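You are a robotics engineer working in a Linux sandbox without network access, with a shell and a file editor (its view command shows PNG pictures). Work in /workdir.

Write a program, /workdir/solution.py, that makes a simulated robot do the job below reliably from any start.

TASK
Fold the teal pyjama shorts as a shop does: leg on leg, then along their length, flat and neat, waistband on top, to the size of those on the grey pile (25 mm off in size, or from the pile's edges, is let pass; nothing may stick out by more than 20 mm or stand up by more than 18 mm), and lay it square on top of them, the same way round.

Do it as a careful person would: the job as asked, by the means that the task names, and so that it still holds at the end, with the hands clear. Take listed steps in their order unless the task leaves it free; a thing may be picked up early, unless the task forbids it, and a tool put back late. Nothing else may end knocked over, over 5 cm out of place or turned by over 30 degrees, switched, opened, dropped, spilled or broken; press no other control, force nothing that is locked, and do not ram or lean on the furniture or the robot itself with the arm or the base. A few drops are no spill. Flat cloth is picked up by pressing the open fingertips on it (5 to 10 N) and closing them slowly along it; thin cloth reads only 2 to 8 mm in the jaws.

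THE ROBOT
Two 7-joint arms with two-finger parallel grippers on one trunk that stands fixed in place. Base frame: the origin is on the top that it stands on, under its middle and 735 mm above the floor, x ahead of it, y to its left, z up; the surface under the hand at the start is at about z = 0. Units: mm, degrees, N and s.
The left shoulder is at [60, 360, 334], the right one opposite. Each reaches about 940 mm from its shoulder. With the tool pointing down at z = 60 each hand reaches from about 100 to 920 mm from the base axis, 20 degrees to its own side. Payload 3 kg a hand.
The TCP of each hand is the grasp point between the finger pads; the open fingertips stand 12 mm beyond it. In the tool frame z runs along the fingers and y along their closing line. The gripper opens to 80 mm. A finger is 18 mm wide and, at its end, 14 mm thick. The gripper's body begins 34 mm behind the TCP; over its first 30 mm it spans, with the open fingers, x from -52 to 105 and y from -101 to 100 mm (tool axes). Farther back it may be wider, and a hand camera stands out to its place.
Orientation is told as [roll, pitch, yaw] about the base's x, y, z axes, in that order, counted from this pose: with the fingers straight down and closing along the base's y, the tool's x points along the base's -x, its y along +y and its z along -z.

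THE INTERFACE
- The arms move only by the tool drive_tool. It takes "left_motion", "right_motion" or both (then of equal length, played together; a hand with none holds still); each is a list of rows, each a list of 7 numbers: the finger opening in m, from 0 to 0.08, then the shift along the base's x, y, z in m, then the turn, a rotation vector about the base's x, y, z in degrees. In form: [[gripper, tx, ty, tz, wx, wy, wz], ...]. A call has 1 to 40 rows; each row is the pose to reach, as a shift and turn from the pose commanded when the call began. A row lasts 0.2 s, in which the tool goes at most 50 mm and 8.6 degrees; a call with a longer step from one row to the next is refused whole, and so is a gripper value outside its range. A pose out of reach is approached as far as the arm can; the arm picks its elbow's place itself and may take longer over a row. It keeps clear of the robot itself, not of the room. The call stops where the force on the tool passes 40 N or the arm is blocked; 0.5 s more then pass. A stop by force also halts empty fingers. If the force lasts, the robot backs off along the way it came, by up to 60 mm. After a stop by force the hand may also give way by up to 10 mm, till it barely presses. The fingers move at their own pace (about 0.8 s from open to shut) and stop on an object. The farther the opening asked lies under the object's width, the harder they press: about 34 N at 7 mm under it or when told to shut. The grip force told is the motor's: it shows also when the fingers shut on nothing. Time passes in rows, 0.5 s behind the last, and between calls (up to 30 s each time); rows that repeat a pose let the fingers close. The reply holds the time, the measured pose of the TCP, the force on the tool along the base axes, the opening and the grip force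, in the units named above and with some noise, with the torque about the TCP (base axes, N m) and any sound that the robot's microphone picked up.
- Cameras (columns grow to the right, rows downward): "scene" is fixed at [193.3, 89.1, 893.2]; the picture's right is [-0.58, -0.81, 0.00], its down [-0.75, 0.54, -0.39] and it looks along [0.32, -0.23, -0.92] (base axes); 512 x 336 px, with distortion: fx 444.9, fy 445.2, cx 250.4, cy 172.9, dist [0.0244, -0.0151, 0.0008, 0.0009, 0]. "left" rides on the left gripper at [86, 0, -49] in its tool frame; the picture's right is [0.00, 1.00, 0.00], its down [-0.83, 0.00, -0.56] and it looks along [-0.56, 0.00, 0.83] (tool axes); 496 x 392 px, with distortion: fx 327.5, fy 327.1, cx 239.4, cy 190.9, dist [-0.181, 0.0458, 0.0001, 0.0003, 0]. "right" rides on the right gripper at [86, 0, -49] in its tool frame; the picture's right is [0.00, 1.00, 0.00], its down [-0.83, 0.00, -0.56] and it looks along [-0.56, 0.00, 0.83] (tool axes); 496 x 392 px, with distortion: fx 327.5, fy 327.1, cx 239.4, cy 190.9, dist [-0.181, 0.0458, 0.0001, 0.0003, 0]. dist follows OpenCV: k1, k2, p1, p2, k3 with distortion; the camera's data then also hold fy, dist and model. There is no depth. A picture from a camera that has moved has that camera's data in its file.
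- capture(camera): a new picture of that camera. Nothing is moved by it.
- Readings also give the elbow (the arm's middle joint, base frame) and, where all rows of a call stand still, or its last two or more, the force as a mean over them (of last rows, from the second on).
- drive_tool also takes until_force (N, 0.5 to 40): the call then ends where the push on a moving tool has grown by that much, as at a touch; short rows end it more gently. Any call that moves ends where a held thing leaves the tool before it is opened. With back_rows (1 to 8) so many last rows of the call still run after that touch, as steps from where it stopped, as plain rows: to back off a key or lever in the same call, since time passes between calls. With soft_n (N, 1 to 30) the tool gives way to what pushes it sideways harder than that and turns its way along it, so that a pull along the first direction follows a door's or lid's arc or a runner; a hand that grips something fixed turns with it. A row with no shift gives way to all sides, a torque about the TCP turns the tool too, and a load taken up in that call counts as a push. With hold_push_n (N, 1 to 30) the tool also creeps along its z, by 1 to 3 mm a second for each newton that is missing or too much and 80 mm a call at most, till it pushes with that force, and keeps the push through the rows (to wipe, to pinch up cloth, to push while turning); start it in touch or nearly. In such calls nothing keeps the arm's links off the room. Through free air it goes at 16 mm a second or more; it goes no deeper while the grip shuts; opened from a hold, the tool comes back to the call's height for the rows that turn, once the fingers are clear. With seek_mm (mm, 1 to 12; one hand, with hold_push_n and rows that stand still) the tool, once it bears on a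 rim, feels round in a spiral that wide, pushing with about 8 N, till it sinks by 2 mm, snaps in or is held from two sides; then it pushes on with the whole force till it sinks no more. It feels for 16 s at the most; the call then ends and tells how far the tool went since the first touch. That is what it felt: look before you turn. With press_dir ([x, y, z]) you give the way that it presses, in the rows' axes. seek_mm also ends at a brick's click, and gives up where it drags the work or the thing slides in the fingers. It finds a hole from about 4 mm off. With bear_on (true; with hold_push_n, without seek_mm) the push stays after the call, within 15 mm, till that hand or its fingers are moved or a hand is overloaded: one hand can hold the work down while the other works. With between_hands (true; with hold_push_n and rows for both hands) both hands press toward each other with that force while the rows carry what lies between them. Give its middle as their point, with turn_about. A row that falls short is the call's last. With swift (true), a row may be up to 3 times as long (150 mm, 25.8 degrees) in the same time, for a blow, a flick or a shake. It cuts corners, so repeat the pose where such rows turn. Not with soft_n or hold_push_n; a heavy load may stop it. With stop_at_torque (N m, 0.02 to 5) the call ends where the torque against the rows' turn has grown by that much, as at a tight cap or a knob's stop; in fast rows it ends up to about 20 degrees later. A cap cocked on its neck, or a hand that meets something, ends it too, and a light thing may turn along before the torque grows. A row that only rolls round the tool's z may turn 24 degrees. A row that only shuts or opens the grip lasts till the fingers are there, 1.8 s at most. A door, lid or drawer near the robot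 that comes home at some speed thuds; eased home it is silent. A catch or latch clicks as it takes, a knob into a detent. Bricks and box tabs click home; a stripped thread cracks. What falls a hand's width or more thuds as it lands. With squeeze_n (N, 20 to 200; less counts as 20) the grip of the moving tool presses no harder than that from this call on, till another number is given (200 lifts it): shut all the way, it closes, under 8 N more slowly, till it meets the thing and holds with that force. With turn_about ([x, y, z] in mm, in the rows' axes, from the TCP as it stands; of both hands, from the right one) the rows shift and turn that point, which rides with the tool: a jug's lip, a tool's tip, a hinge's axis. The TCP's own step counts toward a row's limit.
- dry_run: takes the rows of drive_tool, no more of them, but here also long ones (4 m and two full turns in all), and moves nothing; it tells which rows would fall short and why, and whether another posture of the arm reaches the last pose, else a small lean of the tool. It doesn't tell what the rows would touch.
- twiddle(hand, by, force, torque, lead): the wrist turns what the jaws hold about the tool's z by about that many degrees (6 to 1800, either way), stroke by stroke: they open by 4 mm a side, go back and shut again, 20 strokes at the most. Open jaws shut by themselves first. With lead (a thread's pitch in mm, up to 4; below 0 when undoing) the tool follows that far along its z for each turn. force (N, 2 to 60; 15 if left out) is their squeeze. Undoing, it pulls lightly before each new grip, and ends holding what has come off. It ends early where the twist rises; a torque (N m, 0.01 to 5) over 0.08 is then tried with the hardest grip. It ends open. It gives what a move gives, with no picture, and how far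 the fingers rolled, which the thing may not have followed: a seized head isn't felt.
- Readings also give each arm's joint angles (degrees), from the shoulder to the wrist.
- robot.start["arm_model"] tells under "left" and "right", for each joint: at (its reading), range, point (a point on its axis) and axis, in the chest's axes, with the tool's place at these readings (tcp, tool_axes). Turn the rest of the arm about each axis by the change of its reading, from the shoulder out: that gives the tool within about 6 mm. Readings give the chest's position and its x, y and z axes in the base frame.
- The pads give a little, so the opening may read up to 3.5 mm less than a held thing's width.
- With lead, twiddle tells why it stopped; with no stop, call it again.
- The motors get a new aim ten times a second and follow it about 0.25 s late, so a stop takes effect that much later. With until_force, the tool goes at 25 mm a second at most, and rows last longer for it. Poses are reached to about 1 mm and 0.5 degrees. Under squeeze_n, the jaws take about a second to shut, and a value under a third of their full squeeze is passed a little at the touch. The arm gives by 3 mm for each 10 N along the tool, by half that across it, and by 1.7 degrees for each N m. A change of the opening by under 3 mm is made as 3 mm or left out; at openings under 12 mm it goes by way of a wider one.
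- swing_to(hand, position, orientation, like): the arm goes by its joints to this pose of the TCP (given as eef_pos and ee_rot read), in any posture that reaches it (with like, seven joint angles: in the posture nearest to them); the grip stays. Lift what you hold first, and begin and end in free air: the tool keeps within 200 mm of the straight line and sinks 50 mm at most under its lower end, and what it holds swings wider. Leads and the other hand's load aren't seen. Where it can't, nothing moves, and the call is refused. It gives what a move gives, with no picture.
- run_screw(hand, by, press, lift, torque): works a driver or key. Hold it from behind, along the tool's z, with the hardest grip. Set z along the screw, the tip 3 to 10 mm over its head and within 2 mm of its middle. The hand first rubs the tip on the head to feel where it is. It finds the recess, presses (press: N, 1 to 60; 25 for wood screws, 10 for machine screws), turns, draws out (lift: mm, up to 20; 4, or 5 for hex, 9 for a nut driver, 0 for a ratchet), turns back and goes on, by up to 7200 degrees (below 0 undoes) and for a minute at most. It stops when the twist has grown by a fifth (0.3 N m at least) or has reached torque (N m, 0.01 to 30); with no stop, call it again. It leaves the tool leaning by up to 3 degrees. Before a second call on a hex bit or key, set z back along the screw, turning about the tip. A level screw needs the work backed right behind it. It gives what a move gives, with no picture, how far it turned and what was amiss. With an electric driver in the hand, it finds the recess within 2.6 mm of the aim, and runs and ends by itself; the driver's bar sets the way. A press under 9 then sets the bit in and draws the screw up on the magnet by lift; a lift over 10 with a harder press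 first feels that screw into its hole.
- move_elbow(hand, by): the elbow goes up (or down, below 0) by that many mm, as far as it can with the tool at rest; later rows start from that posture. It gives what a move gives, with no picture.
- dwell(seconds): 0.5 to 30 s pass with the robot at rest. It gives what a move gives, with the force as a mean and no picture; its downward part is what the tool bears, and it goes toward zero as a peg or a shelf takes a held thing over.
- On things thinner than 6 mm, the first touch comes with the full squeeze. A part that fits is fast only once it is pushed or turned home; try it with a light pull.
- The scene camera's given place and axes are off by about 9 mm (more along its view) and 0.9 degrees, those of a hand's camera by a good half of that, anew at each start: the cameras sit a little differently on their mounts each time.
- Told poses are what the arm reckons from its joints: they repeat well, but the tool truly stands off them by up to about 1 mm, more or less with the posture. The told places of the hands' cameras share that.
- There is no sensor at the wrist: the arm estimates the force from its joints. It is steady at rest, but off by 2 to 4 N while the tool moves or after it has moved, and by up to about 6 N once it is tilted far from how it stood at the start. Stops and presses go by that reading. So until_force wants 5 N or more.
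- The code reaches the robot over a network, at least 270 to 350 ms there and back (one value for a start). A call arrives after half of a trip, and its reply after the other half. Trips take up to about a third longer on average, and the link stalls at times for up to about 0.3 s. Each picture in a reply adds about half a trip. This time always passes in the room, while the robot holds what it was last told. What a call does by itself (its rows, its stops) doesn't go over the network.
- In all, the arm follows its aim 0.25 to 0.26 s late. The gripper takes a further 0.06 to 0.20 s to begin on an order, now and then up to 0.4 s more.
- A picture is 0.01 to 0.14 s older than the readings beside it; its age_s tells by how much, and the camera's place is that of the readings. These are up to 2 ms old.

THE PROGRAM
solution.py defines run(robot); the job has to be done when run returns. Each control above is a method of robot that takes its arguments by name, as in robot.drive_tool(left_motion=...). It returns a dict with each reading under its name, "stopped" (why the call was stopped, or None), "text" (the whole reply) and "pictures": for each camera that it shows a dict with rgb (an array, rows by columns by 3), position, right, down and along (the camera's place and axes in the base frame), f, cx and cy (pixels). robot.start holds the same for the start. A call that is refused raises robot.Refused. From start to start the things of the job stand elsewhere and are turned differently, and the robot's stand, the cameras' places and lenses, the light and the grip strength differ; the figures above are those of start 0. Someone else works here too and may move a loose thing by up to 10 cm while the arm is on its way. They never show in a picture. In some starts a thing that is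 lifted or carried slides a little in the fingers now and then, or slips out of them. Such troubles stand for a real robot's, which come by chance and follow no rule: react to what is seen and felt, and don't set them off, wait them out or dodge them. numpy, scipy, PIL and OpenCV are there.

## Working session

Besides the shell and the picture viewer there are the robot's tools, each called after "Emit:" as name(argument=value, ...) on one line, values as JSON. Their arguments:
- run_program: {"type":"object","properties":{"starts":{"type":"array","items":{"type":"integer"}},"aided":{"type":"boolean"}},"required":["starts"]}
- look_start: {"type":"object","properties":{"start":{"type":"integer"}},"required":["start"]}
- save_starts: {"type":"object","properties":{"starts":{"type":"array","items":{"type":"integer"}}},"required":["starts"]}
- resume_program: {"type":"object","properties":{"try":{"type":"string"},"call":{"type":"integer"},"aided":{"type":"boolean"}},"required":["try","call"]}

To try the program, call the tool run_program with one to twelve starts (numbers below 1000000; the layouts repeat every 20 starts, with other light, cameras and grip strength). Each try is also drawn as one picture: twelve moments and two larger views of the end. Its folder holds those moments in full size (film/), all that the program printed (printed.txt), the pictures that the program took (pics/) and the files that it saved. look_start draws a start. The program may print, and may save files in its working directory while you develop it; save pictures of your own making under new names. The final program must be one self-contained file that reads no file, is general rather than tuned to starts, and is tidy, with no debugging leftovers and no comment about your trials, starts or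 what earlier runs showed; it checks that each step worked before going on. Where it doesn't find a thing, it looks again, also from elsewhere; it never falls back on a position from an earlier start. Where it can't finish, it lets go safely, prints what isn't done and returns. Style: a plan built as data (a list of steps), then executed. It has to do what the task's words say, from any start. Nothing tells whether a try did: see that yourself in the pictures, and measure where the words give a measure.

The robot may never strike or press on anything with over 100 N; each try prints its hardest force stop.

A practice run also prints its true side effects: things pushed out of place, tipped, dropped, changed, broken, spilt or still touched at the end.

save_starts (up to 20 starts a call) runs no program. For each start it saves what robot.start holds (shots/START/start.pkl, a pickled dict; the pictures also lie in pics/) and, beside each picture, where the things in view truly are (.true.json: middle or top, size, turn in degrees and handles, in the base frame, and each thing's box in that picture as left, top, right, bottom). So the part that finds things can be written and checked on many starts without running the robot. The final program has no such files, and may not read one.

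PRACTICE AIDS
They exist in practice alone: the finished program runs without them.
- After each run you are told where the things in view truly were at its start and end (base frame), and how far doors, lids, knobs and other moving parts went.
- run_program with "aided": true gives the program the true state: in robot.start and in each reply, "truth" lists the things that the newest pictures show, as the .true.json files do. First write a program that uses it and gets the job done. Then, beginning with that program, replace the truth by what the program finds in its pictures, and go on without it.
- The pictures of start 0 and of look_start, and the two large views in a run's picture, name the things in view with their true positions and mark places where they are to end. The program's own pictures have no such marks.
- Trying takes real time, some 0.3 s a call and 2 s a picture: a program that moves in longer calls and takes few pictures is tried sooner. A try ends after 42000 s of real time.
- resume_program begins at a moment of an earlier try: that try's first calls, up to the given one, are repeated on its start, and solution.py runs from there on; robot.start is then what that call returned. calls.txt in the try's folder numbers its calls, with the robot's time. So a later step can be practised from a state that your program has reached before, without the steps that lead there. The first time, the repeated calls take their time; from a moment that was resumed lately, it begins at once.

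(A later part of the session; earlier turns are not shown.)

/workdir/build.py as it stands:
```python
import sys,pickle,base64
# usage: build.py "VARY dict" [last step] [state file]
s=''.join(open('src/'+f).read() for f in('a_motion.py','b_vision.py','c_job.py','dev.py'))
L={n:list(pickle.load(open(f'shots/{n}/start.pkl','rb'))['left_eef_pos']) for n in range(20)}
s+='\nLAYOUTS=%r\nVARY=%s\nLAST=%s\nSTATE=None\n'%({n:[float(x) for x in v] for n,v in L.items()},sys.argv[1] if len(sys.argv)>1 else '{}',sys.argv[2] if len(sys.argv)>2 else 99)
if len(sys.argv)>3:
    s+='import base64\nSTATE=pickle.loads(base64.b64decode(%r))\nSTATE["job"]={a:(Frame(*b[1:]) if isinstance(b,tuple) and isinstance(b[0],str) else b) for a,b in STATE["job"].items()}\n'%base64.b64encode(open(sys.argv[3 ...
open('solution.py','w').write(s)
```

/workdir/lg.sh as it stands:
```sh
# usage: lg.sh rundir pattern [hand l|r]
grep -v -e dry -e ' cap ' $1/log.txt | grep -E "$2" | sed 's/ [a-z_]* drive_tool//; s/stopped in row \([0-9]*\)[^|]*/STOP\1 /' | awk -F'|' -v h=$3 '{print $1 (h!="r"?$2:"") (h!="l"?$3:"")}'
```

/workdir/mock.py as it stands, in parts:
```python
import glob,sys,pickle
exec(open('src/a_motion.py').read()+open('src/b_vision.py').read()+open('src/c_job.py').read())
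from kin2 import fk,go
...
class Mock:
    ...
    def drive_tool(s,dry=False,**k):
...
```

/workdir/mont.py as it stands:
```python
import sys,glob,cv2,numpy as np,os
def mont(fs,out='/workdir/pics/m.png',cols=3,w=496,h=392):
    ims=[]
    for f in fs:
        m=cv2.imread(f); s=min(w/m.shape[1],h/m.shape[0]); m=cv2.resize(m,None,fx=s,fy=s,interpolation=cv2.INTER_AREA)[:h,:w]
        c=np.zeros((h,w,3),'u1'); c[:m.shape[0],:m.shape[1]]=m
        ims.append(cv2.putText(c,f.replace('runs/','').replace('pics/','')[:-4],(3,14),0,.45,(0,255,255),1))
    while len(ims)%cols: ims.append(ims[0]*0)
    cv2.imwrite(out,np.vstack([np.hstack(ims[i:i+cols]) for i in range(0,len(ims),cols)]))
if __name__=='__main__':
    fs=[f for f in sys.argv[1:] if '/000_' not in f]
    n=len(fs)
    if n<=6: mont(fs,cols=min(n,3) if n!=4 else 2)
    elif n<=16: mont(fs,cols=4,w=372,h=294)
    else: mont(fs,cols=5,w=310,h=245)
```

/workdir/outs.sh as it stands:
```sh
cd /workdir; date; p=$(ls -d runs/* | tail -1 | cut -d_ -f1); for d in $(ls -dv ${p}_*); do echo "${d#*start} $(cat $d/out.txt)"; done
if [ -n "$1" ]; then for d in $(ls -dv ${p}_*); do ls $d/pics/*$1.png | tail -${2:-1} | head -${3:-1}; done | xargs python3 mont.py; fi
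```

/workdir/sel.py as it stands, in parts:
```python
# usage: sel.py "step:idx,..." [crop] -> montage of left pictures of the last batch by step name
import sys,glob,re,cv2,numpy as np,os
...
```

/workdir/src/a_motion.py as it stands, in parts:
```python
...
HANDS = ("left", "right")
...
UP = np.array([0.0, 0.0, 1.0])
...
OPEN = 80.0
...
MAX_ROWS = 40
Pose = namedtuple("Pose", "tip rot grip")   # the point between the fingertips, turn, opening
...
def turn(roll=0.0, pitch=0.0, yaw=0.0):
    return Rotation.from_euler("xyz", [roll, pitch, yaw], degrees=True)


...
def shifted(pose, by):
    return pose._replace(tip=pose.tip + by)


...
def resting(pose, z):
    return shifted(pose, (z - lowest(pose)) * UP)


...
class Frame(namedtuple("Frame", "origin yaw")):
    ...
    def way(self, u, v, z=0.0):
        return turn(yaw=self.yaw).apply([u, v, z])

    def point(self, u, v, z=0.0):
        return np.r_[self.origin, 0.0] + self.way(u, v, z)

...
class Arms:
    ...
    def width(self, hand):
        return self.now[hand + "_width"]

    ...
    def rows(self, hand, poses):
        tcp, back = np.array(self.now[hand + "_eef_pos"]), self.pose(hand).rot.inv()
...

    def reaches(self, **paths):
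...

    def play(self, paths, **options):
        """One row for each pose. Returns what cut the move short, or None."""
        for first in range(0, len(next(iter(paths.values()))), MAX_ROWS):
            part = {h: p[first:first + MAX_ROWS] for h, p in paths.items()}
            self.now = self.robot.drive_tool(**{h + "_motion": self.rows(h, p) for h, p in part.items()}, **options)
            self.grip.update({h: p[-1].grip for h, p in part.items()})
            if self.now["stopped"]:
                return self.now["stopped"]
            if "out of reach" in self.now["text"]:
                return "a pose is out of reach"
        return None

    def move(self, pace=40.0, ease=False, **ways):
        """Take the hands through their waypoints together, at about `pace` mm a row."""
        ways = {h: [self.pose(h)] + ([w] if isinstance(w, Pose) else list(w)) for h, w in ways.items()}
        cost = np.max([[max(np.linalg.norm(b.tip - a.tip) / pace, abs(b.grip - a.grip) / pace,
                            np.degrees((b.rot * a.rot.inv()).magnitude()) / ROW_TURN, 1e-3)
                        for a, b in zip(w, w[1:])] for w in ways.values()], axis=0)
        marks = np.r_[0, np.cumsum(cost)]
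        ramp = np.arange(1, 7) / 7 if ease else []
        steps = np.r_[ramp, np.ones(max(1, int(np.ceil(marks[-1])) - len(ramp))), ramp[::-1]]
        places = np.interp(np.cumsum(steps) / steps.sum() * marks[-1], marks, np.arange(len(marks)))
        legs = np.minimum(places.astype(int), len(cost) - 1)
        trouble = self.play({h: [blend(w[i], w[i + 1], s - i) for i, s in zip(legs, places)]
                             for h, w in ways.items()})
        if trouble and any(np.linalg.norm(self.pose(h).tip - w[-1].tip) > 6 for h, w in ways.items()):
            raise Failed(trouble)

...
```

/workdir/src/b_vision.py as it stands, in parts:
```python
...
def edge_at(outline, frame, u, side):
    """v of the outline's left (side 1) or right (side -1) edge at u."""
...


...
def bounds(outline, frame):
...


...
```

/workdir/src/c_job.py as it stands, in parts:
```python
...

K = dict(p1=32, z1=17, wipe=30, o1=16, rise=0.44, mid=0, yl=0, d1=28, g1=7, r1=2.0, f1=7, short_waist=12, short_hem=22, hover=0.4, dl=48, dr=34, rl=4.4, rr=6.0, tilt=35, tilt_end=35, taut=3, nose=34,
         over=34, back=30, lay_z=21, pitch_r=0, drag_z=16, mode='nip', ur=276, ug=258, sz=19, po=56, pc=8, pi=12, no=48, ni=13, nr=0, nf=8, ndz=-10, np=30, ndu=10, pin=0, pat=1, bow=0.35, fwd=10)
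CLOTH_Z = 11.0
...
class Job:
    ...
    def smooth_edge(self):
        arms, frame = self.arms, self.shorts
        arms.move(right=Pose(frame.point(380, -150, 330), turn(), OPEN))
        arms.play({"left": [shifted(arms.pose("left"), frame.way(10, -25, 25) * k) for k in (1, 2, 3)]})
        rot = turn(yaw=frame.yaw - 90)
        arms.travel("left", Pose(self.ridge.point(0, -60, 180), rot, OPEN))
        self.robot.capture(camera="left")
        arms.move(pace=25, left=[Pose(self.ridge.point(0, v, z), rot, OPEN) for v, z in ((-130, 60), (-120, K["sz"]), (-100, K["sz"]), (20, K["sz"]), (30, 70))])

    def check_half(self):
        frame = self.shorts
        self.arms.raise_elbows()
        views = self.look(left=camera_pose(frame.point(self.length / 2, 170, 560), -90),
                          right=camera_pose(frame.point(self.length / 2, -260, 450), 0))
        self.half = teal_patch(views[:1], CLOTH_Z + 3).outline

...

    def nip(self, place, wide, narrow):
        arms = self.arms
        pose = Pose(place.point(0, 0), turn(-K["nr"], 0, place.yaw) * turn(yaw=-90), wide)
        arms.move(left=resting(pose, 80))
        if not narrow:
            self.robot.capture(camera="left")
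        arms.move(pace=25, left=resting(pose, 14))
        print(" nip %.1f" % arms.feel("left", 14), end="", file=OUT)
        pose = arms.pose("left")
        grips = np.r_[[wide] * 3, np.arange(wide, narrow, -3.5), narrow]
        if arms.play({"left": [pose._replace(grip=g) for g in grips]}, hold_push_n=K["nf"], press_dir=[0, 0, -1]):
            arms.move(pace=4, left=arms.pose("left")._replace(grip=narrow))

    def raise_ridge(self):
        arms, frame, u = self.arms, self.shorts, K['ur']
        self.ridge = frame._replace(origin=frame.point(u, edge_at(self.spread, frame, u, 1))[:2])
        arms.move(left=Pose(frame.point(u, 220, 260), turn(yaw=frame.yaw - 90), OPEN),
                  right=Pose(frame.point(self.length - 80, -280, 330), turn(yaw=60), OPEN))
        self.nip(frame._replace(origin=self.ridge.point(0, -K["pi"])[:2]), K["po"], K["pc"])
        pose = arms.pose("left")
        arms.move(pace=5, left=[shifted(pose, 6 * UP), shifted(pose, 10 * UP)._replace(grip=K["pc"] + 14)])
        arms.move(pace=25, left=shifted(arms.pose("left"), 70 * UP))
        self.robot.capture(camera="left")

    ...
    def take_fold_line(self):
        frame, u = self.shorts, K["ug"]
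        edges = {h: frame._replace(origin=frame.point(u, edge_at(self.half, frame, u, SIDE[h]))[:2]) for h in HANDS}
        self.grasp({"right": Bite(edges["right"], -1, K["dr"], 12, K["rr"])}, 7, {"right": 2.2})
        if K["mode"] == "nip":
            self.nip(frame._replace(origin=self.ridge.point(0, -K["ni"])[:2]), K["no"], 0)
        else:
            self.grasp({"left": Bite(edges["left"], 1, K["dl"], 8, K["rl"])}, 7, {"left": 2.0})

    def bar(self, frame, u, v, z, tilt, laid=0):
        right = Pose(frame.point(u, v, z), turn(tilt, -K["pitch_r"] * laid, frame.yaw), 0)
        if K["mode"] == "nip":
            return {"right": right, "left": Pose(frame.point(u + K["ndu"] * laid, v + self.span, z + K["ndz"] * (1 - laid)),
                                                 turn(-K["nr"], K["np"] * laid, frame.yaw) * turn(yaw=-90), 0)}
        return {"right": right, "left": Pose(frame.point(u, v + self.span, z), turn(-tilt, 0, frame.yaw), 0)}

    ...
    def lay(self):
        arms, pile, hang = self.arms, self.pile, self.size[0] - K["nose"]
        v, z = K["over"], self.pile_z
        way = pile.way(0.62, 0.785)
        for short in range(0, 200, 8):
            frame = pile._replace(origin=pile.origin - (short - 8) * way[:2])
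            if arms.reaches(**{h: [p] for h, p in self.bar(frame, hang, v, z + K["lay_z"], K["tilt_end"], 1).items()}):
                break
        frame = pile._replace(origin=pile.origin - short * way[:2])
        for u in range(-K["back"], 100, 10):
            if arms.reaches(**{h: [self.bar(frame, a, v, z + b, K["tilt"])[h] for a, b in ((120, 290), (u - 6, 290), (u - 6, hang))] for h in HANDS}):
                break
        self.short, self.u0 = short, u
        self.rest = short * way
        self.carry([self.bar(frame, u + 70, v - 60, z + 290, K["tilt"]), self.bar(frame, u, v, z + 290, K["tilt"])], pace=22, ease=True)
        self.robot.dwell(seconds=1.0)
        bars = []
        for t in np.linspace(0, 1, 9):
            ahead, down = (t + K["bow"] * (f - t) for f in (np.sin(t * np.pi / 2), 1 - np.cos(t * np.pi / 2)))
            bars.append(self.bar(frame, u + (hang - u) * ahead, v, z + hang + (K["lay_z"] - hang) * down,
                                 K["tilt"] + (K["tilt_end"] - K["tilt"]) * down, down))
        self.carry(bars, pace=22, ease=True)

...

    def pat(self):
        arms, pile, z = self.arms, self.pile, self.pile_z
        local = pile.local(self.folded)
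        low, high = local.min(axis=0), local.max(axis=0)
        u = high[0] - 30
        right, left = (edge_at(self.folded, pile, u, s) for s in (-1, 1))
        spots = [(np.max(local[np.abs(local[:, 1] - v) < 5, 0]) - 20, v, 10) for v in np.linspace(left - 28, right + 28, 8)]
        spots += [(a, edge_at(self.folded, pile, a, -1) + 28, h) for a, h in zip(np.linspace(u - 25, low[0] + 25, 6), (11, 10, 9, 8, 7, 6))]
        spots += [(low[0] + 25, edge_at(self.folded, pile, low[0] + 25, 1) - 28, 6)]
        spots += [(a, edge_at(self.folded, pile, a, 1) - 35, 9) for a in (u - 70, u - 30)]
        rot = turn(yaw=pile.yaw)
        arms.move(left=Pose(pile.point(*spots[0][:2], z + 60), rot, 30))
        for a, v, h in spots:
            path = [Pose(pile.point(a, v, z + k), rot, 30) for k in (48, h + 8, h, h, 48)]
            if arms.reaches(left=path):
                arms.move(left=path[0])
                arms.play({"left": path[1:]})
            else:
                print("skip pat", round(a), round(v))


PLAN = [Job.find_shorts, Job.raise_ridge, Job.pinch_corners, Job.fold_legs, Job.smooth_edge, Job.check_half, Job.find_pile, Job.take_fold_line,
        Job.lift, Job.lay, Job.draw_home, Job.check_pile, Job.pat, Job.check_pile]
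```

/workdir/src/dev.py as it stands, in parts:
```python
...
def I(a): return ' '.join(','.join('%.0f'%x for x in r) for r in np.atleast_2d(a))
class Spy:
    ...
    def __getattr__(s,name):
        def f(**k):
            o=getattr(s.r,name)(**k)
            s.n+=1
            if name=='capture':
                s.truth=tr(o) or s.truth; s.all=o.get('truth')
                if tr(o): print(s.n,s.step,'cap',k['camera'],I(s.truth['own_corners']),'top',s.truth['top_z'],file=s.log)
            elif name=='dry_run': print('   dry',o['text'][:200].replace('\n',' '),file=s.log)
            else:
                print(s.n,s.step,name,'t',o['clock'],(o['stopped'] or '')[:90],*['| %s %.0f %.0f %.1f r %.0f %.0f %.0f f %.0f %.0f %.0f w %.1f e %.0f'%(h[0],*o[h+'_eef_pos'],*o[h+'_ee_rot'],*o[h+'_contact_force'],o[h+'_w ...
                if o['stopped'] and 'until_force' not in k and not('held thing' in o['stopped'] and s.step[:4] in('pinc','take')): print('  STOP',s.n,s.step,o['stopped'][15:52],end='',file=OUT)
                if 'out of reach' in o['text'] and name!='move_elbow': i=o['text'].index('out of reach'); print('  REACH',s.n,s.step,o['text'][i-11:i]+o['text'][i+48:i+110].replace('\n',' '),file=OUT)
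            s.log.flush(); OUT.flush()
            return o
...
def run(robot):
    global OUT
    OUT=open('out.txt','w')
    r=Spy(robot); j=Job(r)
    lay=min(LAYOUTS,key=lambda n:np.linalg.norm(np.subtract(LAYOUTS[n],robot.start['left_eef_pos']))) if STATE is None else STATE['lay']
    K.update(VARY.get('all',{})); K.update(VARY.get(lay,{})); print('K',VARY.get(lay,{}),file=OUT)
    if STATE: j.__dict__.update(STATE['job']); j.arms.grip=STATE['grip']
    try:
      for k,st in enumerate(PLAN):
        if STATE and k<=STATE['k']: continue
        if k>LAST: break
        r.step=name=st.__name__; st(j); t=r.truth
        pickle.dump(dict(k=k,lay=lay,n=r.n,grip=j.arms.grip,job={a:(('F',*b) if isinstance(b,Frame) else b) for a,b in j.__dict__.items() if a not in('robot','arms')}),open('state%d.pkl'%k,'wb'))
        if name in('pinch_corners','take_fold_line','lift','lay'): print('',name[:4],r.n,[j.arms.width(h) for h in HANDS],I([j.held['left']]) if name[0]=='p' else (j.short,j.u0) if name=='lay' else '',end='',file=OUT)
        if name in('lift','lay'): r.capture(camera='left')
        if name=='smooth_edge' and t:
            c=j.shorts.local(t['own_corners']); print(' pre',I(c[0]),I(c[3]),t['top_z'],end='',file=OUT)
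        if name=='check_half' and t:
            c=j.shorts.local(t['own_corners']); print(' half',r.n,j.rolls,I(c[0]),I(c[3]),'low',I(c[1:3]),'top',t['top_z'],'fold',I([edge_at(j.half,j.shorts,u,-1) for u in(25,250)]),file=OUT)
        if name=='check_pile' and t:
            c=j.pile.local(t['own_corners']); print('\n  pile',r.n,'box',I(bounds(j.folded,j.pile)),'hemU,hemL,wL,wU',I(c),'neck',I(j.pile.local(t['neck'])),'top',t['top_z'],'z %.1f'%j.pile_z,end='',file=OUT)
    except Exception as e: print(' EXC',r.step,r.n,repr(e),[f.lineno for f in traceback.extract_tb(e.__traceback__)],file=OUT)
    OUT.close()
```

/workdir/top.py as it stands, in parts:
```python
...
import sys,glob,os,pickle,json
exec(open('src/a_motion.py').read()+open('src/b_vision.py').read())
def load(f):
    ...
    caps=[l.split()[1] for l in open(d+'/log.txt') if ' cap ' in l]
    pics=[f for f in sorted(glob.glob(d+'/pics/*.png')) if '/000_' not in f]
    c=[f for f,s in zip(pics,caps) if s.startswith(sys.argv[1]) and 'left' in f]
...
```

View /workdir/pics/m.png

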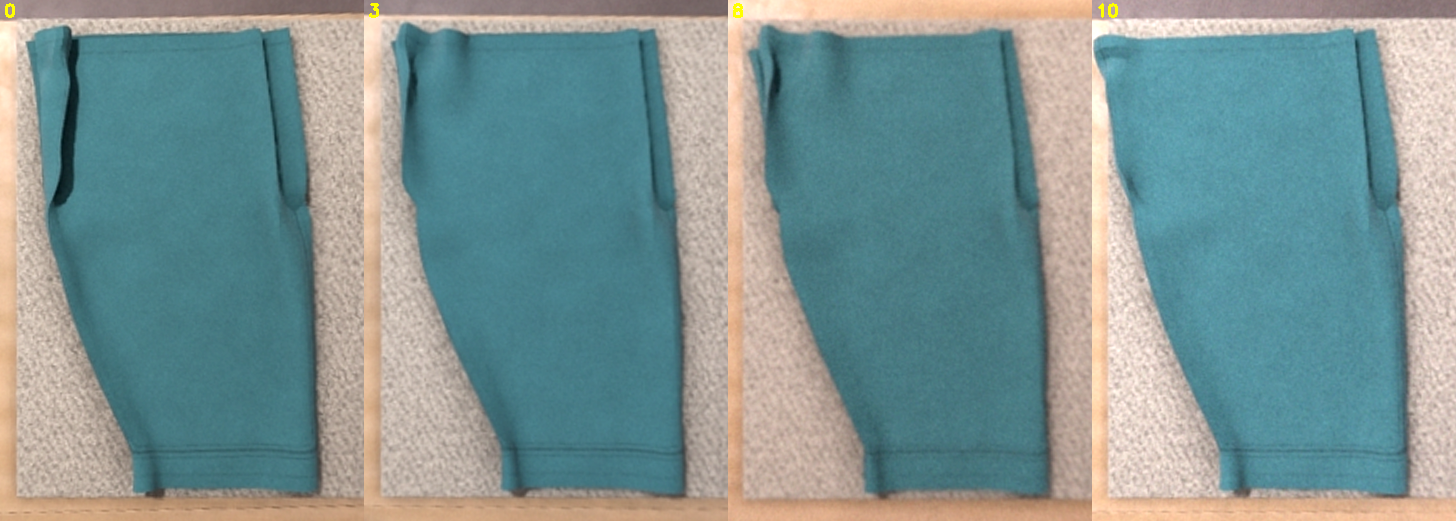

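```bash
cd /workdir && python3 - <<'E'
p='src/c_job.py'; s=open(p).read()
s=s.replace("ur=276, ug=258, sz=19, po=56","ur=272, ug=248, sz=19, hz=15, ho=40, pw=10, pin_r=14, pin_n=14, across=1, pp=28, deep=0, pull=30, po=56")
s=s.replace("short_waist=12, short_hem=22","short_waist=18, short_hem=36").replace("nose=34,\n         over=34, back=30","nose=32,\n         over=40, back=24")
i=s.index("        arms.move(pace=25, left=[Pose(self.ridge.point(0, v, z)");j=s.index("    def check_half(")
s=s[:i]+'''        for u, low, grip in ((K["ur"], K["sz"], OPEN), (self.length - 45, K["hz"], K["ho"])):
            edge = edge_at(self.spread, frame, u, 1)
            arms.move(pace=25, left=[Pose(frame.point(u, edge + v, z), rot, grip)
                                     for v, z in ((-130, 70), (-120, low), (-100, low), (20, low), (30, 70))])

'''+s[j:]
s=s.replace("frame = pile._replace(origin=pile.origin - short * way[:2])","self.rest = short * way + pile.way(max(0, K['pull'] - 0.62 * short), 0)\n        frame = pile._replace(origin=pile.origin - self.rest[:2])").replace("        self.rest = short * way\n","")
i=s.index("    def pat(");j=s.index("PLAN = ")
s=s[:i]+'''    def pat(self, spots, yaw):
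        arms, pile = self.arms, self.pile
        rot = turn(yaw=pile.yaw + yaw)
        arms.move(left=Pose(pile.point(*spots[0][:2], self.pile_z + 70), rot, K["pw"]))
        for u, v, h in spots:
            h -= K["deep"]
            path = [Pose(pile.point(u, v, self.pile_z + z), rot, K["pw"]) for z in (50, 50, h + 10, h + 2, h, h, 50)]
            if arms.reaches(left=path):
                arms.play({"left": path})
            else:
                print(" skip", round(u), end="", file=OUT)
                break

    def pat_nose(self):
        local = self.pile.local(self.folded)
        right, left = (edge_at(self.folded, self.pile, local[:, 0].max() - 35, s) for s in (-1, 1))
        self.pat([(np.max(local[np.abs(local[:, 1] - v) < 5, 0]) - K["pin_n"], v, 10)
                  for v in np.linspace(left - 14, right + 16, int((left - right) / K["pp"]) + 1)], -90 * K["across"])

    def pat_side(self):
        low, high = bounds(self.folded, self.pile)
        self.pat([(u, edge_at(self.folded, self.pile, u, -1) + K["pin_r"], np.interp(u, [low[0] + 60, high[0] - 40], [6, 10]))
                  for u in np.linspace(high[0] - 25, low[0] + 18, int((high - low)[0] / K["pp"]))], -90 * (1 - K["across"]))


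'''+s[j:]
s=s.replace("Job.pat, Job.check_pile]","Job.pat_nose, Job.check_pile, Job.pat_side, Job.check_pile]")
open(p,'w').write(s)
p='src/dev.py'; s=open(p).read()
s=s.replace("in('pinc','take')","in('pinc','take','rais')").replace("'hemU,hemL,wL,wU',I(c),'neck'","'c',I(c),'n'").replace(",'z %.1f'%j.pile_z","")
open(p,'w').write(s)
E
python3 build.py "{0:dict(),10:dict(po=64,pin_n=20,pin_r=20),16:dict(po=50,across=0,pw=30,pp=44,pin_n=16,pin_r=16),1:dict(hz=19,ho=80,deep=2),3:dict(hz=13,pin_n=8,pin_r=8),8:dict(hz=13,short_hem=44,across=0,pw=36,pin_n=10,pin_r=10)}"
```

```text
(no output)
```

Emit:
run_program(starts=[0,10,16,1,3,8], aided=true)

```text
start 0: the program ran to its end; ended at 29 s after 15 calls; force stops 0; side effects: pyjama shorts is still touched; picture: runs/029_start0/film.png
truly, at the start (base frame, mm): teal pyjama shorts middle [464.0, -69.0, 10.0], its own corners (two of the hem, then the upper outer ends) [[696.0, -391.0, 13.0], [708.0, 244.0, 13.0], [227.0, 135.0, 14.0], [219.0, -258.0, 18.0]], the middle of its top edge [222.0, -64.0, 9.0], 100% lying open; pressing board middle [462.0, -69.0, 4.0], turned 89.0 degrees; folded grey shorts middle [507.0, 490.0, 24.0], turned 97.0 degrees; folded grey shorts middle [514.0, 488.0, 8.0], turned 95.0 degrees
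truly, at the end (base frame, mm): teal pyjama shorts middle [464.0, -68.0, 10.0], its own corners (two of the hem, then the upper outer ends) [[696.0, -391.0, 12.0], [693.0, 243.0, 22.0], [234.0, 138.0, 11.0], [220.0, -257.0, 19.0]], the middle of its top edge [224.0, -62.0, 9.0], 100% lying open; folded grey shorts middle [514.0, 488.0, 8.0], turned 95.0 degrees; folded grey shorts middle [507.0, 490.0, 24.0], turned 97.0 degrees; pressing board middle [462.0, -69.0, 4.0], turned 89.0 degrees

start 10: the program ran to its end; ended at 223 s after 121 calls; force stops 0; side effects: none; picture: runs/029_start10/film.png
truly, at the start (base frame, mm): teal pyjama shorts middle [469.0, -49.0, 10.0], its own corners (two of the hem, then the upper outer ends) [[707.0, -367.0, 13.0], [708.0, 268.0, 13.0], [228.0, 150.0, 14.0], [228.0, -243.0, 18.0]], the middle of its top edge [227.0, -48.0, 9.0], 100% lying open; pressing board middle [467.0, -49.0, 4.0], turned 90.0 degrees; folded grey shorts middle [504.0, 504.0, 24.0], turned 101.0 degrees
truly, at the end (base frame, mm): teal pyjama shorts middle [483.0, 403.0, 36.0], its own corners (two of the hem, then the upper outer ends) [[403.0, 585.0, 34.0], [411.0, 249.0, 8.0], [328.0, 332.0, 8.0], [357.0, 517.0, 39.0]], the middle of its top edge [386.0, 335.0, 52.0], 41% lying open; folded grey shorts middle [504.0, 504.0, 24.0], turned 101.0 degrees; folded grey shorts middle [510.0, 500.0, 8.0], turned 98.0 degrees; pressing board middle [467.0, -49.0, 4.0], turned 90.0 degrees

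start 16: the program ran to its end; ended at 200 s after 98 calls; force stops 0; side effects: none; picture: runs/029_start16/film.png
truly, at the start (base frame, mm): teal pyjama shorts middle [453.0, -169.0, 10.0], its own corners (two of the hem, then the upper outer ends) [[705.0, -476.0, 13.0], [677.0, 158.0, 13.0], [203.0, 18.0, 14.0], [221.0, -375.0, 18.0]], the middle of its top edge [212.0, -180.0, 9.0], 100% lying open; pressing board middle [451.0, -169.0, 4.0], turned 93.0 degrees; folded grey shorts middle [456.0, 402.0, 24.0], turned 86.0 degrees; folded grey shorts middle [464.0, 397.0, 8.0], turned 83.0 degrees
truly, at the end (base frame, mm): teal pyjama shorts middle [404.0, 348.0, 44.0], its own corners (two of the hem, then the upper outer ends) [[420.0, 582.0, 9.0], [341.0, 202.0, 1.0], [267.0, 313.0, 4.0], [321.0, 460.0, 68.0]], the middle of its top edge [286.0, 290.0, 72.0], 38% lying open; folded grey shorts middle [456.0, 402.0, 24.0], turned 86.0 degrees; folded grey shorts middle [464.0, 397.0, 8.0], turned 83.0 degrees; pressing board middle [451.0, -169.0, 4.0], turned 93.0 degrees

start 1: the program ran to its end; ended at 241 s after 126 calls; force stops 0; side effects: none; picture: runs/029_start1/film.png
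truly, at the start (base frame, mm): teal pyjama shorts middle [448.0, -98.0, 10.0], its own corners (two of the hem, then the upper outer ends) [[686.0, -416.0, 13.0], [686.0, 219.0, 13.0], [207.0, 101.0, 14.0], [207.0, -293.0, 18.0]], the middle of its top edge [206.0, -98.0, 9.0], 100% lying open; pressing board middle [446.0, -98.0, 4.0], turned 90.0 degrees; folded grey shorts middle [482.0, 442.0, 24.0], turned 85.0 degrees; folded grey shorts middle [489.0, 436.0, 8.0], turned 82.0 degrees
truly, at the end (base frame, mm): teal pyjama shorts middle [438.0, 380.0, 42.0], its own corners (two of the hem, then the upper outer ends) [[427.0, 590.0, 34.0], [432.0, 262.0, 1.0], [279.0, 433.0, 2.0], [343.0, 509.0, 40.0]], the middle of its top edge [307.0, 318.0, 51.0], 36% lying open; pressing board middle [446.0, -98.0, 4.0], turned 90.0 degrees

start 3: the program ran to its end; ended at 230 s after 131 calls; force stops 2, the hardest at 50 N; side effects: none; picture: runs/029_start3/film.png
truly, at the start (base frame, mm): teal pyjama shorts middle [416.0, -34.0, 10.0], its own corners (two of the hem, then the upper outer ends) [[656.0, -350.0, 13.0], [652.0, 284.0, 13.0], [173.0, 163.0, 14.0], [176.0, -231.0, 18.0]], the middle of its top edge [174.0, -36.0, 9.0], 100% lying open; pressing board middle [414.0, -34.0, 4.0], turned 90.0 degrees; folded grey shorts middle [467.0, 507.0, 24.0], turned 98.0 degrees; folded grey shorts middle [473.0, 504.0, 8.0], turned 96.0 degrees
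truly, at the end (base frame, mm): teal pyjama shorts middle [493.0, 470.0, 41.0], its own corners (two of the hem, then the upper outer ends) [[384.0, 622.0, 34.0], [375.0, 602.0, 50.0], [345.0, 451.0, 34.0], [337.0, 479.0, 42.0]], the middle of its top edge [407.0, 303.0, 19.0], 31% lying open; folded grey shorts middle [473.0, 504.0, 8.0], turned 96.0 degrees; folded grey shorts middle [467.0, 507.0, 24.0], turned 98.0 degrees; pressing board middle [414.0, -34.0, 4.0], turned 90.0 degrees

start 8: the program ran to its end; ended at 237 s after 128 calls; force stops 0; side effects: none; picture: runs/029_start8/film.png
truly, at the start (base frame, mm): teal pyjama shorts middle [431.0, -106.0, 10.0], its own corners (two of the hem, then the upper outer ends) [[663.0, -428.0, 13.0], [676.0, 206.0, 13.0], [194.0, 97.0, 14.0], [187.0, -296.0, 18.0]], the middle of its top edge [190.0, -102.0, 9.0], 100% lying open; folded grey shorts middle [518.0, 451.0, 24.0], turned 89.0 degrees; pressing board middle [430.0, -106.0, 4.0], turned 89.0 degrees; folded grey shorts middle [526.0, 450.0, 8.0], turned 86.0 degrees
truly, at the end (base frame, mm): teal pyjama shorts middle [516.0, 438.0, 40.0], its own corners (two of the hem, then the upper outer ends) [[484.0, 611.0, 30.0], [453.0, 609.0, 50.0], [368.0, 490.0, 28.0], [370.0, 499.0, 41.0]], the middle of its top edge [366.0, 302.0, 43.0], 33% lying open; pressing board middle [430.0, -106.0, 4.0], turned 89.0 degrees
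```

```bash
cd /workdir && bash outs.sh | cut -c1-330; python3 top.py check_pile -1; cp pics/m.png pics/m1.png; Z=0.64 python3 top.py check_half 0; python3 -c "
import cv2,numpy as np
a,b=cv2.imread('pics/m.png'),cv2.imread('pics/m1.png'); w=max(a.shape[1],b.shape[1])
cv2.imwrite('pics/m.png',np.vstack([np.pad(x,((0,0),(0,w-x.shape[1]),(0,0))) for x in(a,b)]))"
```

```text
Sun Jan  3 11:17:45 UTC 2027
0 K {}
 nip 10.1 EXC raise_ridge 15 Failed('stopped in row 1 (left hand): the held thing left the tool; the commanded pose is now the measured one') [631, 478, 134]
1 K {'hz': 19, 'ho': 80, 'deep': 2}
 nip 10.1 fl 7.6,7.5 pinc 26 [8.6, 1.9] 25 pre 479,284 3,184 40.0 half 43 (-30, -32) 478,305 1,191 low 464,320 3,201 top 34.0 fold 4,9
 fl 7.8 nip 12.0 take 59 [8.4, 4.1]  lift 62 [7.4, 3.8]  lay 68 [3.1, 3.8] (0, -24)
  pile 77 box -48,-67 267,299 c 68,300 107,-27 -59,127 -4,216 n -25,23 top 81.0
  pile 102 box -48,-67 268,299 c 68,300 107,-27 -59,126 -4,215 n -23,22 top 73.0 skip -30
  pile 126 box -49,-67 267,299 c 68,300 109,-25 -62,128 -7,210 n -21,17 top 70.0
3 K {'hz': 13, 'pin_n': 8, 'pin_r': 8}
 nip 10.0  STOP 14 raise_ridge 4 (left hand): the force on the tool  fl 7.2,7.3 pinc 26 [7.8, 2.9] 25 pre 478,298 4,188 37.0 half 44 (-20, -32) 466,355 4,207 low 467,318 2,200 top 48.0 fold 23,36
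 fl 7.5 nip 12.7 take 60 [5.9, 4.4]  lift 63 [5.8, 3.9]  lay 76 [5.6, 3.9] (56, -24)
  pile 85 box 3,-22 284,300 c 71,286 59,268 9,122 4,152 n 51,-31 top 73.0
  pile 110 box 4,-22 289,300 c 71,286 59,268 9,122 5,152 n 51,-31 top 64.0 EXC pat_side 130 Refused('row 1 steps farther than a row can; nothing moved') [631, 589, 576, 112, 607, 68, 54]
8 K {'hz': 13, 'short_hem': 44, 'across': 0, 'pw': 36, 'pin_n': 10, 'pin_r': 10}
 nip 9.7 fl 6.8,7.5 pinc 27 [8.9, 1.4] 25 pre 474,276 -1,177 40.0 half 44 (-30, -32) 460,342 -3,193 low 463,319 7,203 top 38.0 fold 10,23
 fl 7.7 nip 12.6 take 60 [6.4, 8.9]  lift 63 [6.2, 8.9]  lay 71 [6.1, 8.8] (16, -24)
  pile 80 box -17,7 269,328 c 100,320 69,317 -13,196 -12,206 n -13,12 top 66.0
  pile 105 box -17,9 271,328 c 100,320 69,317 -13,196 -10,207 n -12,13 top 56.0
  pile 128 box -13,8 271,328 c 100,320 69,317 -13,196 -11,205 n -9,8 top 55.0
10 K {'po': 64, 'pin_n': 20, 'pin_r': 20}
 nip 9.7 fl 7.3,6.9 pinc 26 [8.6, 4.7] 25 pre 482,288 3,183 40.0 half 42 (-30, -32) 468,342 0,222 low 466,316 14,204 top 43.0 fold 29,37
 fl 7.2 nip 12.2 take 58 [2.2, 5.0]  lift 62 [2.2, 4.7]  lay 80 [2.2, 4.7] (96, -24)
  pile 89 box -55,-123 263,285 c 53,259 2,-74 -65,23 -4,200 n -7,16 top 78.0
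  pile 114 box -55,-123 263,286 c 53,259 2,-74 -65,23 -4,200 n -8,16 top 64.0 EXC pat_side 120 Refused('row 1 steps farther than a row can; nothing moved') [631, 589, 576, 112, 607, 68, 54]
16 K {'po': 50, 'across': 0, 'pw': 30, 'pp': 44, 'pin_n': 16, 'pin_r': 16}
 nip 10.3 fl 7.3,6.6 pinc 27 [8.2, 1.9] 25 pre 484,282 8,180 48.0 half 44 (-30, -32) 464,348 1,210 low 464,318 3,200 top 41.0 fold 18,33
 fl 7.2 nip 12.9 take 60 [4.6, 8.6]  lift 63 [4.2, 7.7]  lay 69 [4.2, 7.7] (0, -24)
  pile 78 box -54,-58 270,334 c 86,336 43,-50 -41,53 -1,205 n -20,32 top 82.0
  pile 93 box -52,-58 271,334 c 86,336 43,-50 -41,53 -1,205 n -20,32 top 82.0 EXC pat_side 97 Refused('row 1 steps farther than a row can; nothing moved') [631, 589, 576, 112, 607, 68, 54]
```

View /workdir/pics/m.png

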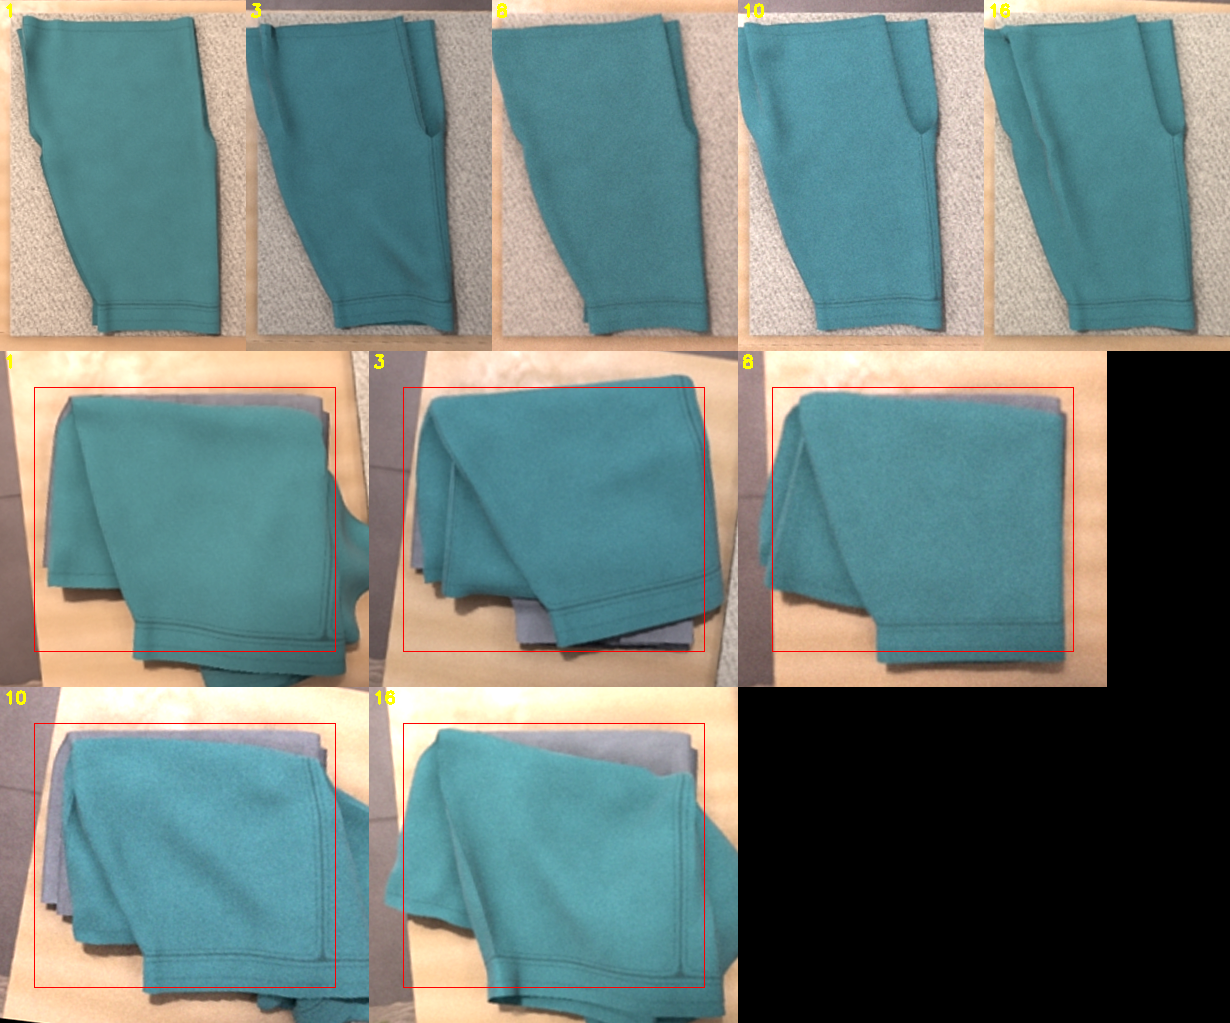

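```bash
cd /workdir && grep ' cap ' runs/029_start3/log.txt | tail -6 | head -5; grep ' cap ' runs/028_start3/log.txt | tail -3; grep ' cap ' runs/029_start1/log.txt | tail -7 | head -4; sh lg.sh runs/029_start1 'lift|lay' l | cut -c1-100; sh lg.sh runs/029_start3 'raise' l | cut -c1-100
```

```text
57 take_fold_line cap left 639,322,4 641,286,8 176,164,9 177,171,19 top 44.0
62 lift cap left 587,333,14 603,297,9 180,165,10 188,181,13 top 92.0
64 lift cap left 466,329,130 434,295,113 407,135,65 381,158,73 top 339.0
77 lay cap left 368,598,33 351,571,46 320,416,17 308,443,20 top 84.0
85 check_pile cap left 384,622,34 375,602,50 344,451,34 336,480,42 top 73.0
63 lift cap left 463,293,124 430,289,111 429,158,45 370,157,76 top 340.0
76 lay cap left 363,579,34 344,580,43 290,460,4 296,462,51 top 72.0
84 check_pile cap left 385,610,34 371,616,44 311,499,28 327,518,57 top 78.0
56 take_fold_line cap left 686,206,27 673,221,9 211,102,11 209,93,26 top 40.0
61 lift cap left 635,228,34 640,228,8 212,101,12 226,103,25 top 92.0
63 lift cap left 473,225,117 570,48,8 407,25,36 397,74,77 top 339.0
69 lay cap left 398,581,29 430,260,1 282,431,3 321,492,34 top 76.0
60 t 129.1   l 457 178 68.3 r -0 -0 -90 f 3 -1 -2 w 7.4 e 327 
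62 t 133.8   l 460 197 321.9 r -0 -0 -90 f 0 -0 -2 w 7.4 e 330 
66 t 141.1   l 302 576 323.3 r 0 0 -96 f 1 -0 1 w 7.4 e 322 
67 lay dwell t 142.9   l 302 576 323.3 r 0 0 -96 f 1 -0 1 w 7.4 e 322 
68 t 148.8   l 586 544 63.5 r -30 0 -97 f -0 -0 0 w 3.1 e 412 
10 t 16.4   l 446 186 272.1 r 0 -0 -89 f 1 1 0 w 80.0 e 363 
11 t 18.6   l 446 239 92.3 r 0 0 -90 f 1 1 -1 w 56.0 e 323 
12 t 20.0   l 446 238 25.9 r -0 0 -90 f 1 0 -0 w 56.0 e 302 
13 t 22.5 STOP8  l 446 238 22.0 r 0 0 -90 f 1 1 1 w 56.0 e 301 
14 t 24.1 STOP4  l 446 238 21.9 r 0 0 -90 f 2 -2 2 w 56.0 e 301 
15 t 26.3   l 446 238 21.8 r 0 -0 -90 f 0 -2 3 w 8.6 e 301 
16 t 27.9   l 446 238 31.4 r 0 -0 -90 f 0 -1 -3 w 22.1 e 304 
17 t 29.4   l 446 238 101.3 r 0 -0 -90 f 0 0 -1 w 22.1 e 327 
```

```bash
cd /workdir && cat > crop.py <<'E'
# usage: crop.py "batch_start,..." "step:idx,..." y0 y1 x0 x1 cols
import sys,glob,cv2,numpy as np
y0,y1,x0,x1,cols=map(int,sys.argv[3:8]); ims=[]
ds=[d for r in sys.argv[1].split(',') for d in sorted(glob.glob('runs/'+(r.replace('_','_start') if '_' in r else r+'_*')),key=lambda d:int(d.split('start')[1]))]
for d in ds:
    caps=[l.split()[1] for l in open(d+'/log.txt') if ' cap ' in l]
    pics=[f for f in sorted(glob.glob(d+'/pics/*.png')) if '/000_' not in f]
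    for st,i in [x.split(':') for x in sys.argv[2].split(',')]:
        c=[f for f,n in zip(pics,caps) if n.startswith(st)]
        try: m=(255*(cv2.imread(c[int(i)])[y0:y1,x0:x1]/255.)**0.7).astype('u1')
        except IndexError: m=np.zeros((y1-y0,x1-x0,3),'u1')
        ims.append(cv2.putText(m,d[5:].replace('start','')+' '+st,(3,12),0,.42,(0,0,255),1))
while len(ims)%cols: ims.append(ims[0]*0)
m=np.vstack([np.hstack(ims[i:i+cols]) for i in range(0,len(ims),cols)]); s=min(1,1500/m.shape[1])
cv2.imwrite('pics/m.png',cv2.resize(m,None,fx=s,fy=s,interpolation=cv2.INTER_AREA))
E
python3 crop.py 029_1,029_8,029_10,028_16,028_3,028_10 raise:0,take:0,lift:0 100 380 115 365 6
```

```text
(no output)
```

View /workdir/pics/m.png

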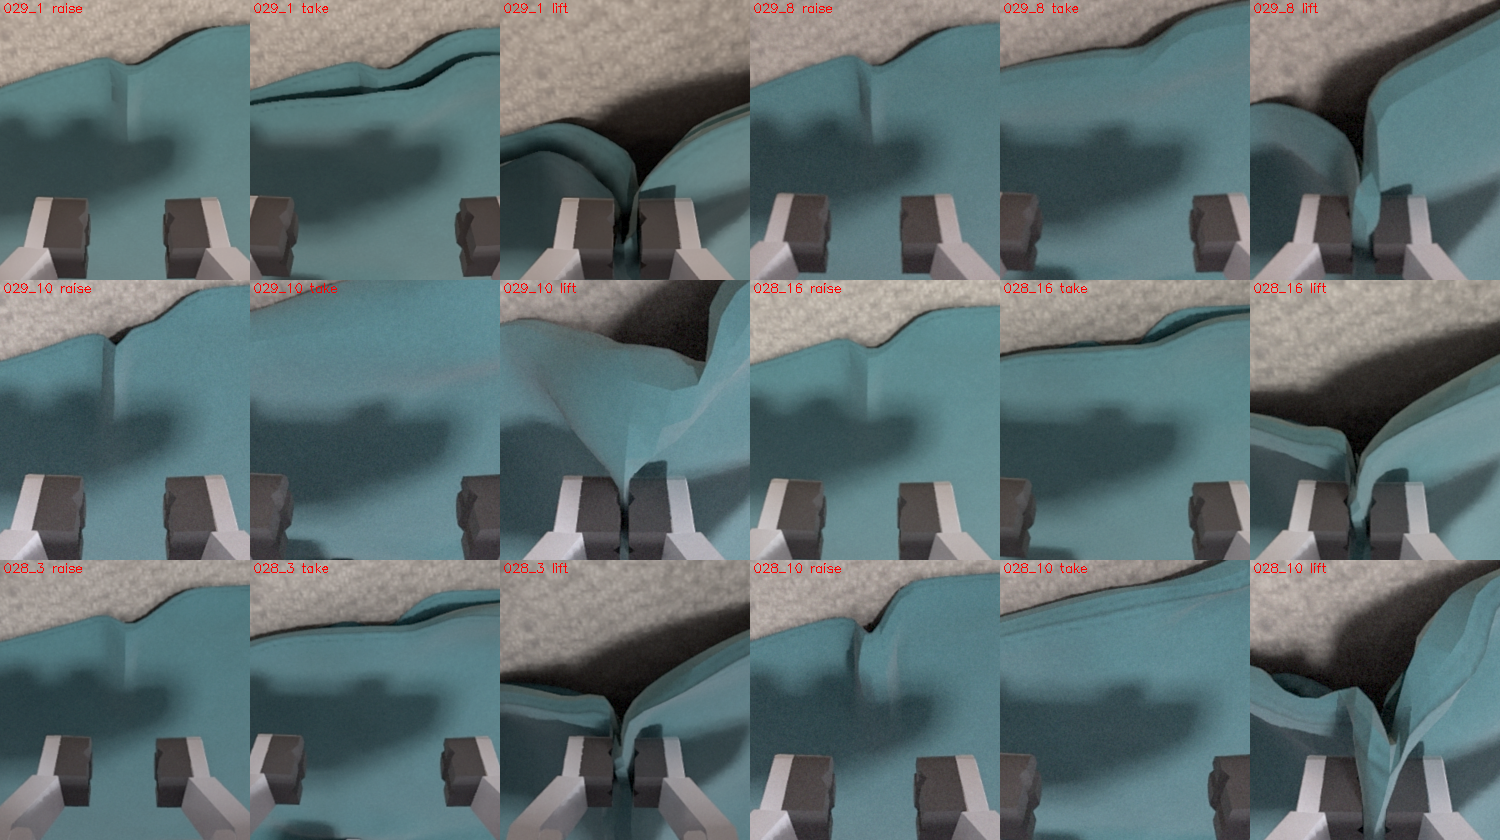

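```bash
cd /workdir && python3 - <<'E'
p='src/a_motion.py'; s=open(p).read()
i=s.index("    def play(");j=s.index("    def move(")
s=s[:i]+'''    def play(self, paths, **options):
        """One row for each pose. Returns what cut the move short, or None.

        Cloth that settles in the jaws also ends a call; the move then goes on, and the steps check their grip."""
        done = 0
        while done < len(next(iter(paths.values()))):
            part = {h: p[done:done + MAX_ROWS] for h, p in paths.items()}
            self.now = self.robot.drive_tool(**{h + "_motion": self.rows(h, p) for h, p in part.items()}, **options)
            stop = self.now["stopped"] or ""
            row = re.search(r"row (\\d+)", stop)
            count = max(1, int(row.group(1))) if row else MAX_ROWS
            self.grip.update({h: p[:count][-1].grip for h, p in part.items()})
            if stop and "left the tool" not in stop:
                return stop
            if "out of reach" in self.now["text"]:
                return "a pose is out of reach"
            done += count
        return None

'''+s[j:]
open(p,'w').write(s)
p='src/c_job.py'; s=open(p).read()
s=s.replace("hz=15, ho=40, pw=10, pin_r=14, pin_n=14, across=1, pp=28, deep=0, pull=30, po=56, pc=8","hz=20, ho=80, pw=36, pin_r=10, pin_n=10, across=0, pp=28, deep=0, pull=0, re=0, rel=30, ro=64, pl=0, po=64, pc=0")
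s=s.replace("short_waist=18, short_hem=36","short_waist=14, short_hem=31").replace("ni=13","ni=17").replace("nose=32,\n         over=40, back=24","nose=26,\n         over=36, back=18").replace("0.62, 0.785","0.64, 0.768")
s=s.replace("def nip(self, place, wide, narrow):","def nip(self, place, wide, narrow=0):")
s=s.replace('''        if not narrow:
            self.robot.capture(camera="left")
        arms.move(pace=25, left=resting(pose, 14))
''','''        if hasattr(self, "half"):
            self.robot.capture(camera="left")
        self.gather(pose)

    def gather(self, pose, narrow=0):
        arms, wide = self.arms, pose.grip
        arms.move(pace=25, left=resting(pose, 15))
''')
s=s.replace('''        arms.move(pace=5, left=[shifted(pose, 6 * UP), shifted(pose, 10 * UP)._replace(grip=K["pc"] + 14)])
''','''        print(" w", arms.width("left"), end="", file=OUT)
        arms.move(pace=12, left=[shifted(pose, max(K["pl"], 6) * UP), shifted(pose, (6 + K["pl"] / 6) * UP)])
        arms.move(pace=8, left=shifted(arms.pose("left"), 4 * UP)._replace(grip=24))
''')
s=s.replace('''K["no"], 0)
''','''K["no"], 0)
            if K["re"]:
                arms = self.arms
                pose = arms.pose("left")
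                print(" w", arms.width("left"), end="", file=OUT)
                arms.move(pace=15, **{h: shifted(arms.pose(h), K["re"] * UP) for h in HANDS})
                arms.move(pace=15, left=[shifted(pose, K["rel"] * UP), shifted(pose, K["rel"] * UP)._replace(grip=K["ro"])])
                self.robot.capture(camera="left")
                self.gather(pose._replace(grip=K["ro"]))
''')
s=s.replace('''                arms.play({"left": path})
''','''                if np.linalg.norm(arms.pose("left").tip - path[0].tip) > 45:
                    arms.move(left=path[0])
                arms.play({"left": path})
''')
open(p,'w').write(s)
E
cat > both.sh <<'E'
cd /workdir; python3 top.py check_pile -1; cp pics/m.png pics/m1.png; Z=0.64 python3 top.py check_half 0; python3 -c "
import cv2,numpy as np
a,b=cv2.imread('pics/m.png'),cv2.imread('pics/m1.png'); w=max(a.shape[1],b.shape[1])
cv2.imwrite('pics/m.png',np.vstack([np.pad(x,((0,0),(0,w-x.shape[1]),(0,0))) for x in(a,b)]))"
E
sed -i 's/python3 top.py check_pile/Z=0.63 python3 top.py check_pile/' both.sh
python3 build.py "{0:dict(po=70,pl=45,no=70),16:dict(po=64,pl=45,no=60),1:dict(re=60),3:dict(re=60,rel=40,ro=56),8:dict(po=70,pl=20,no=60),10:dict(re=45,rel=44,ro=50)}" 11
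```

```text
(no output)
```

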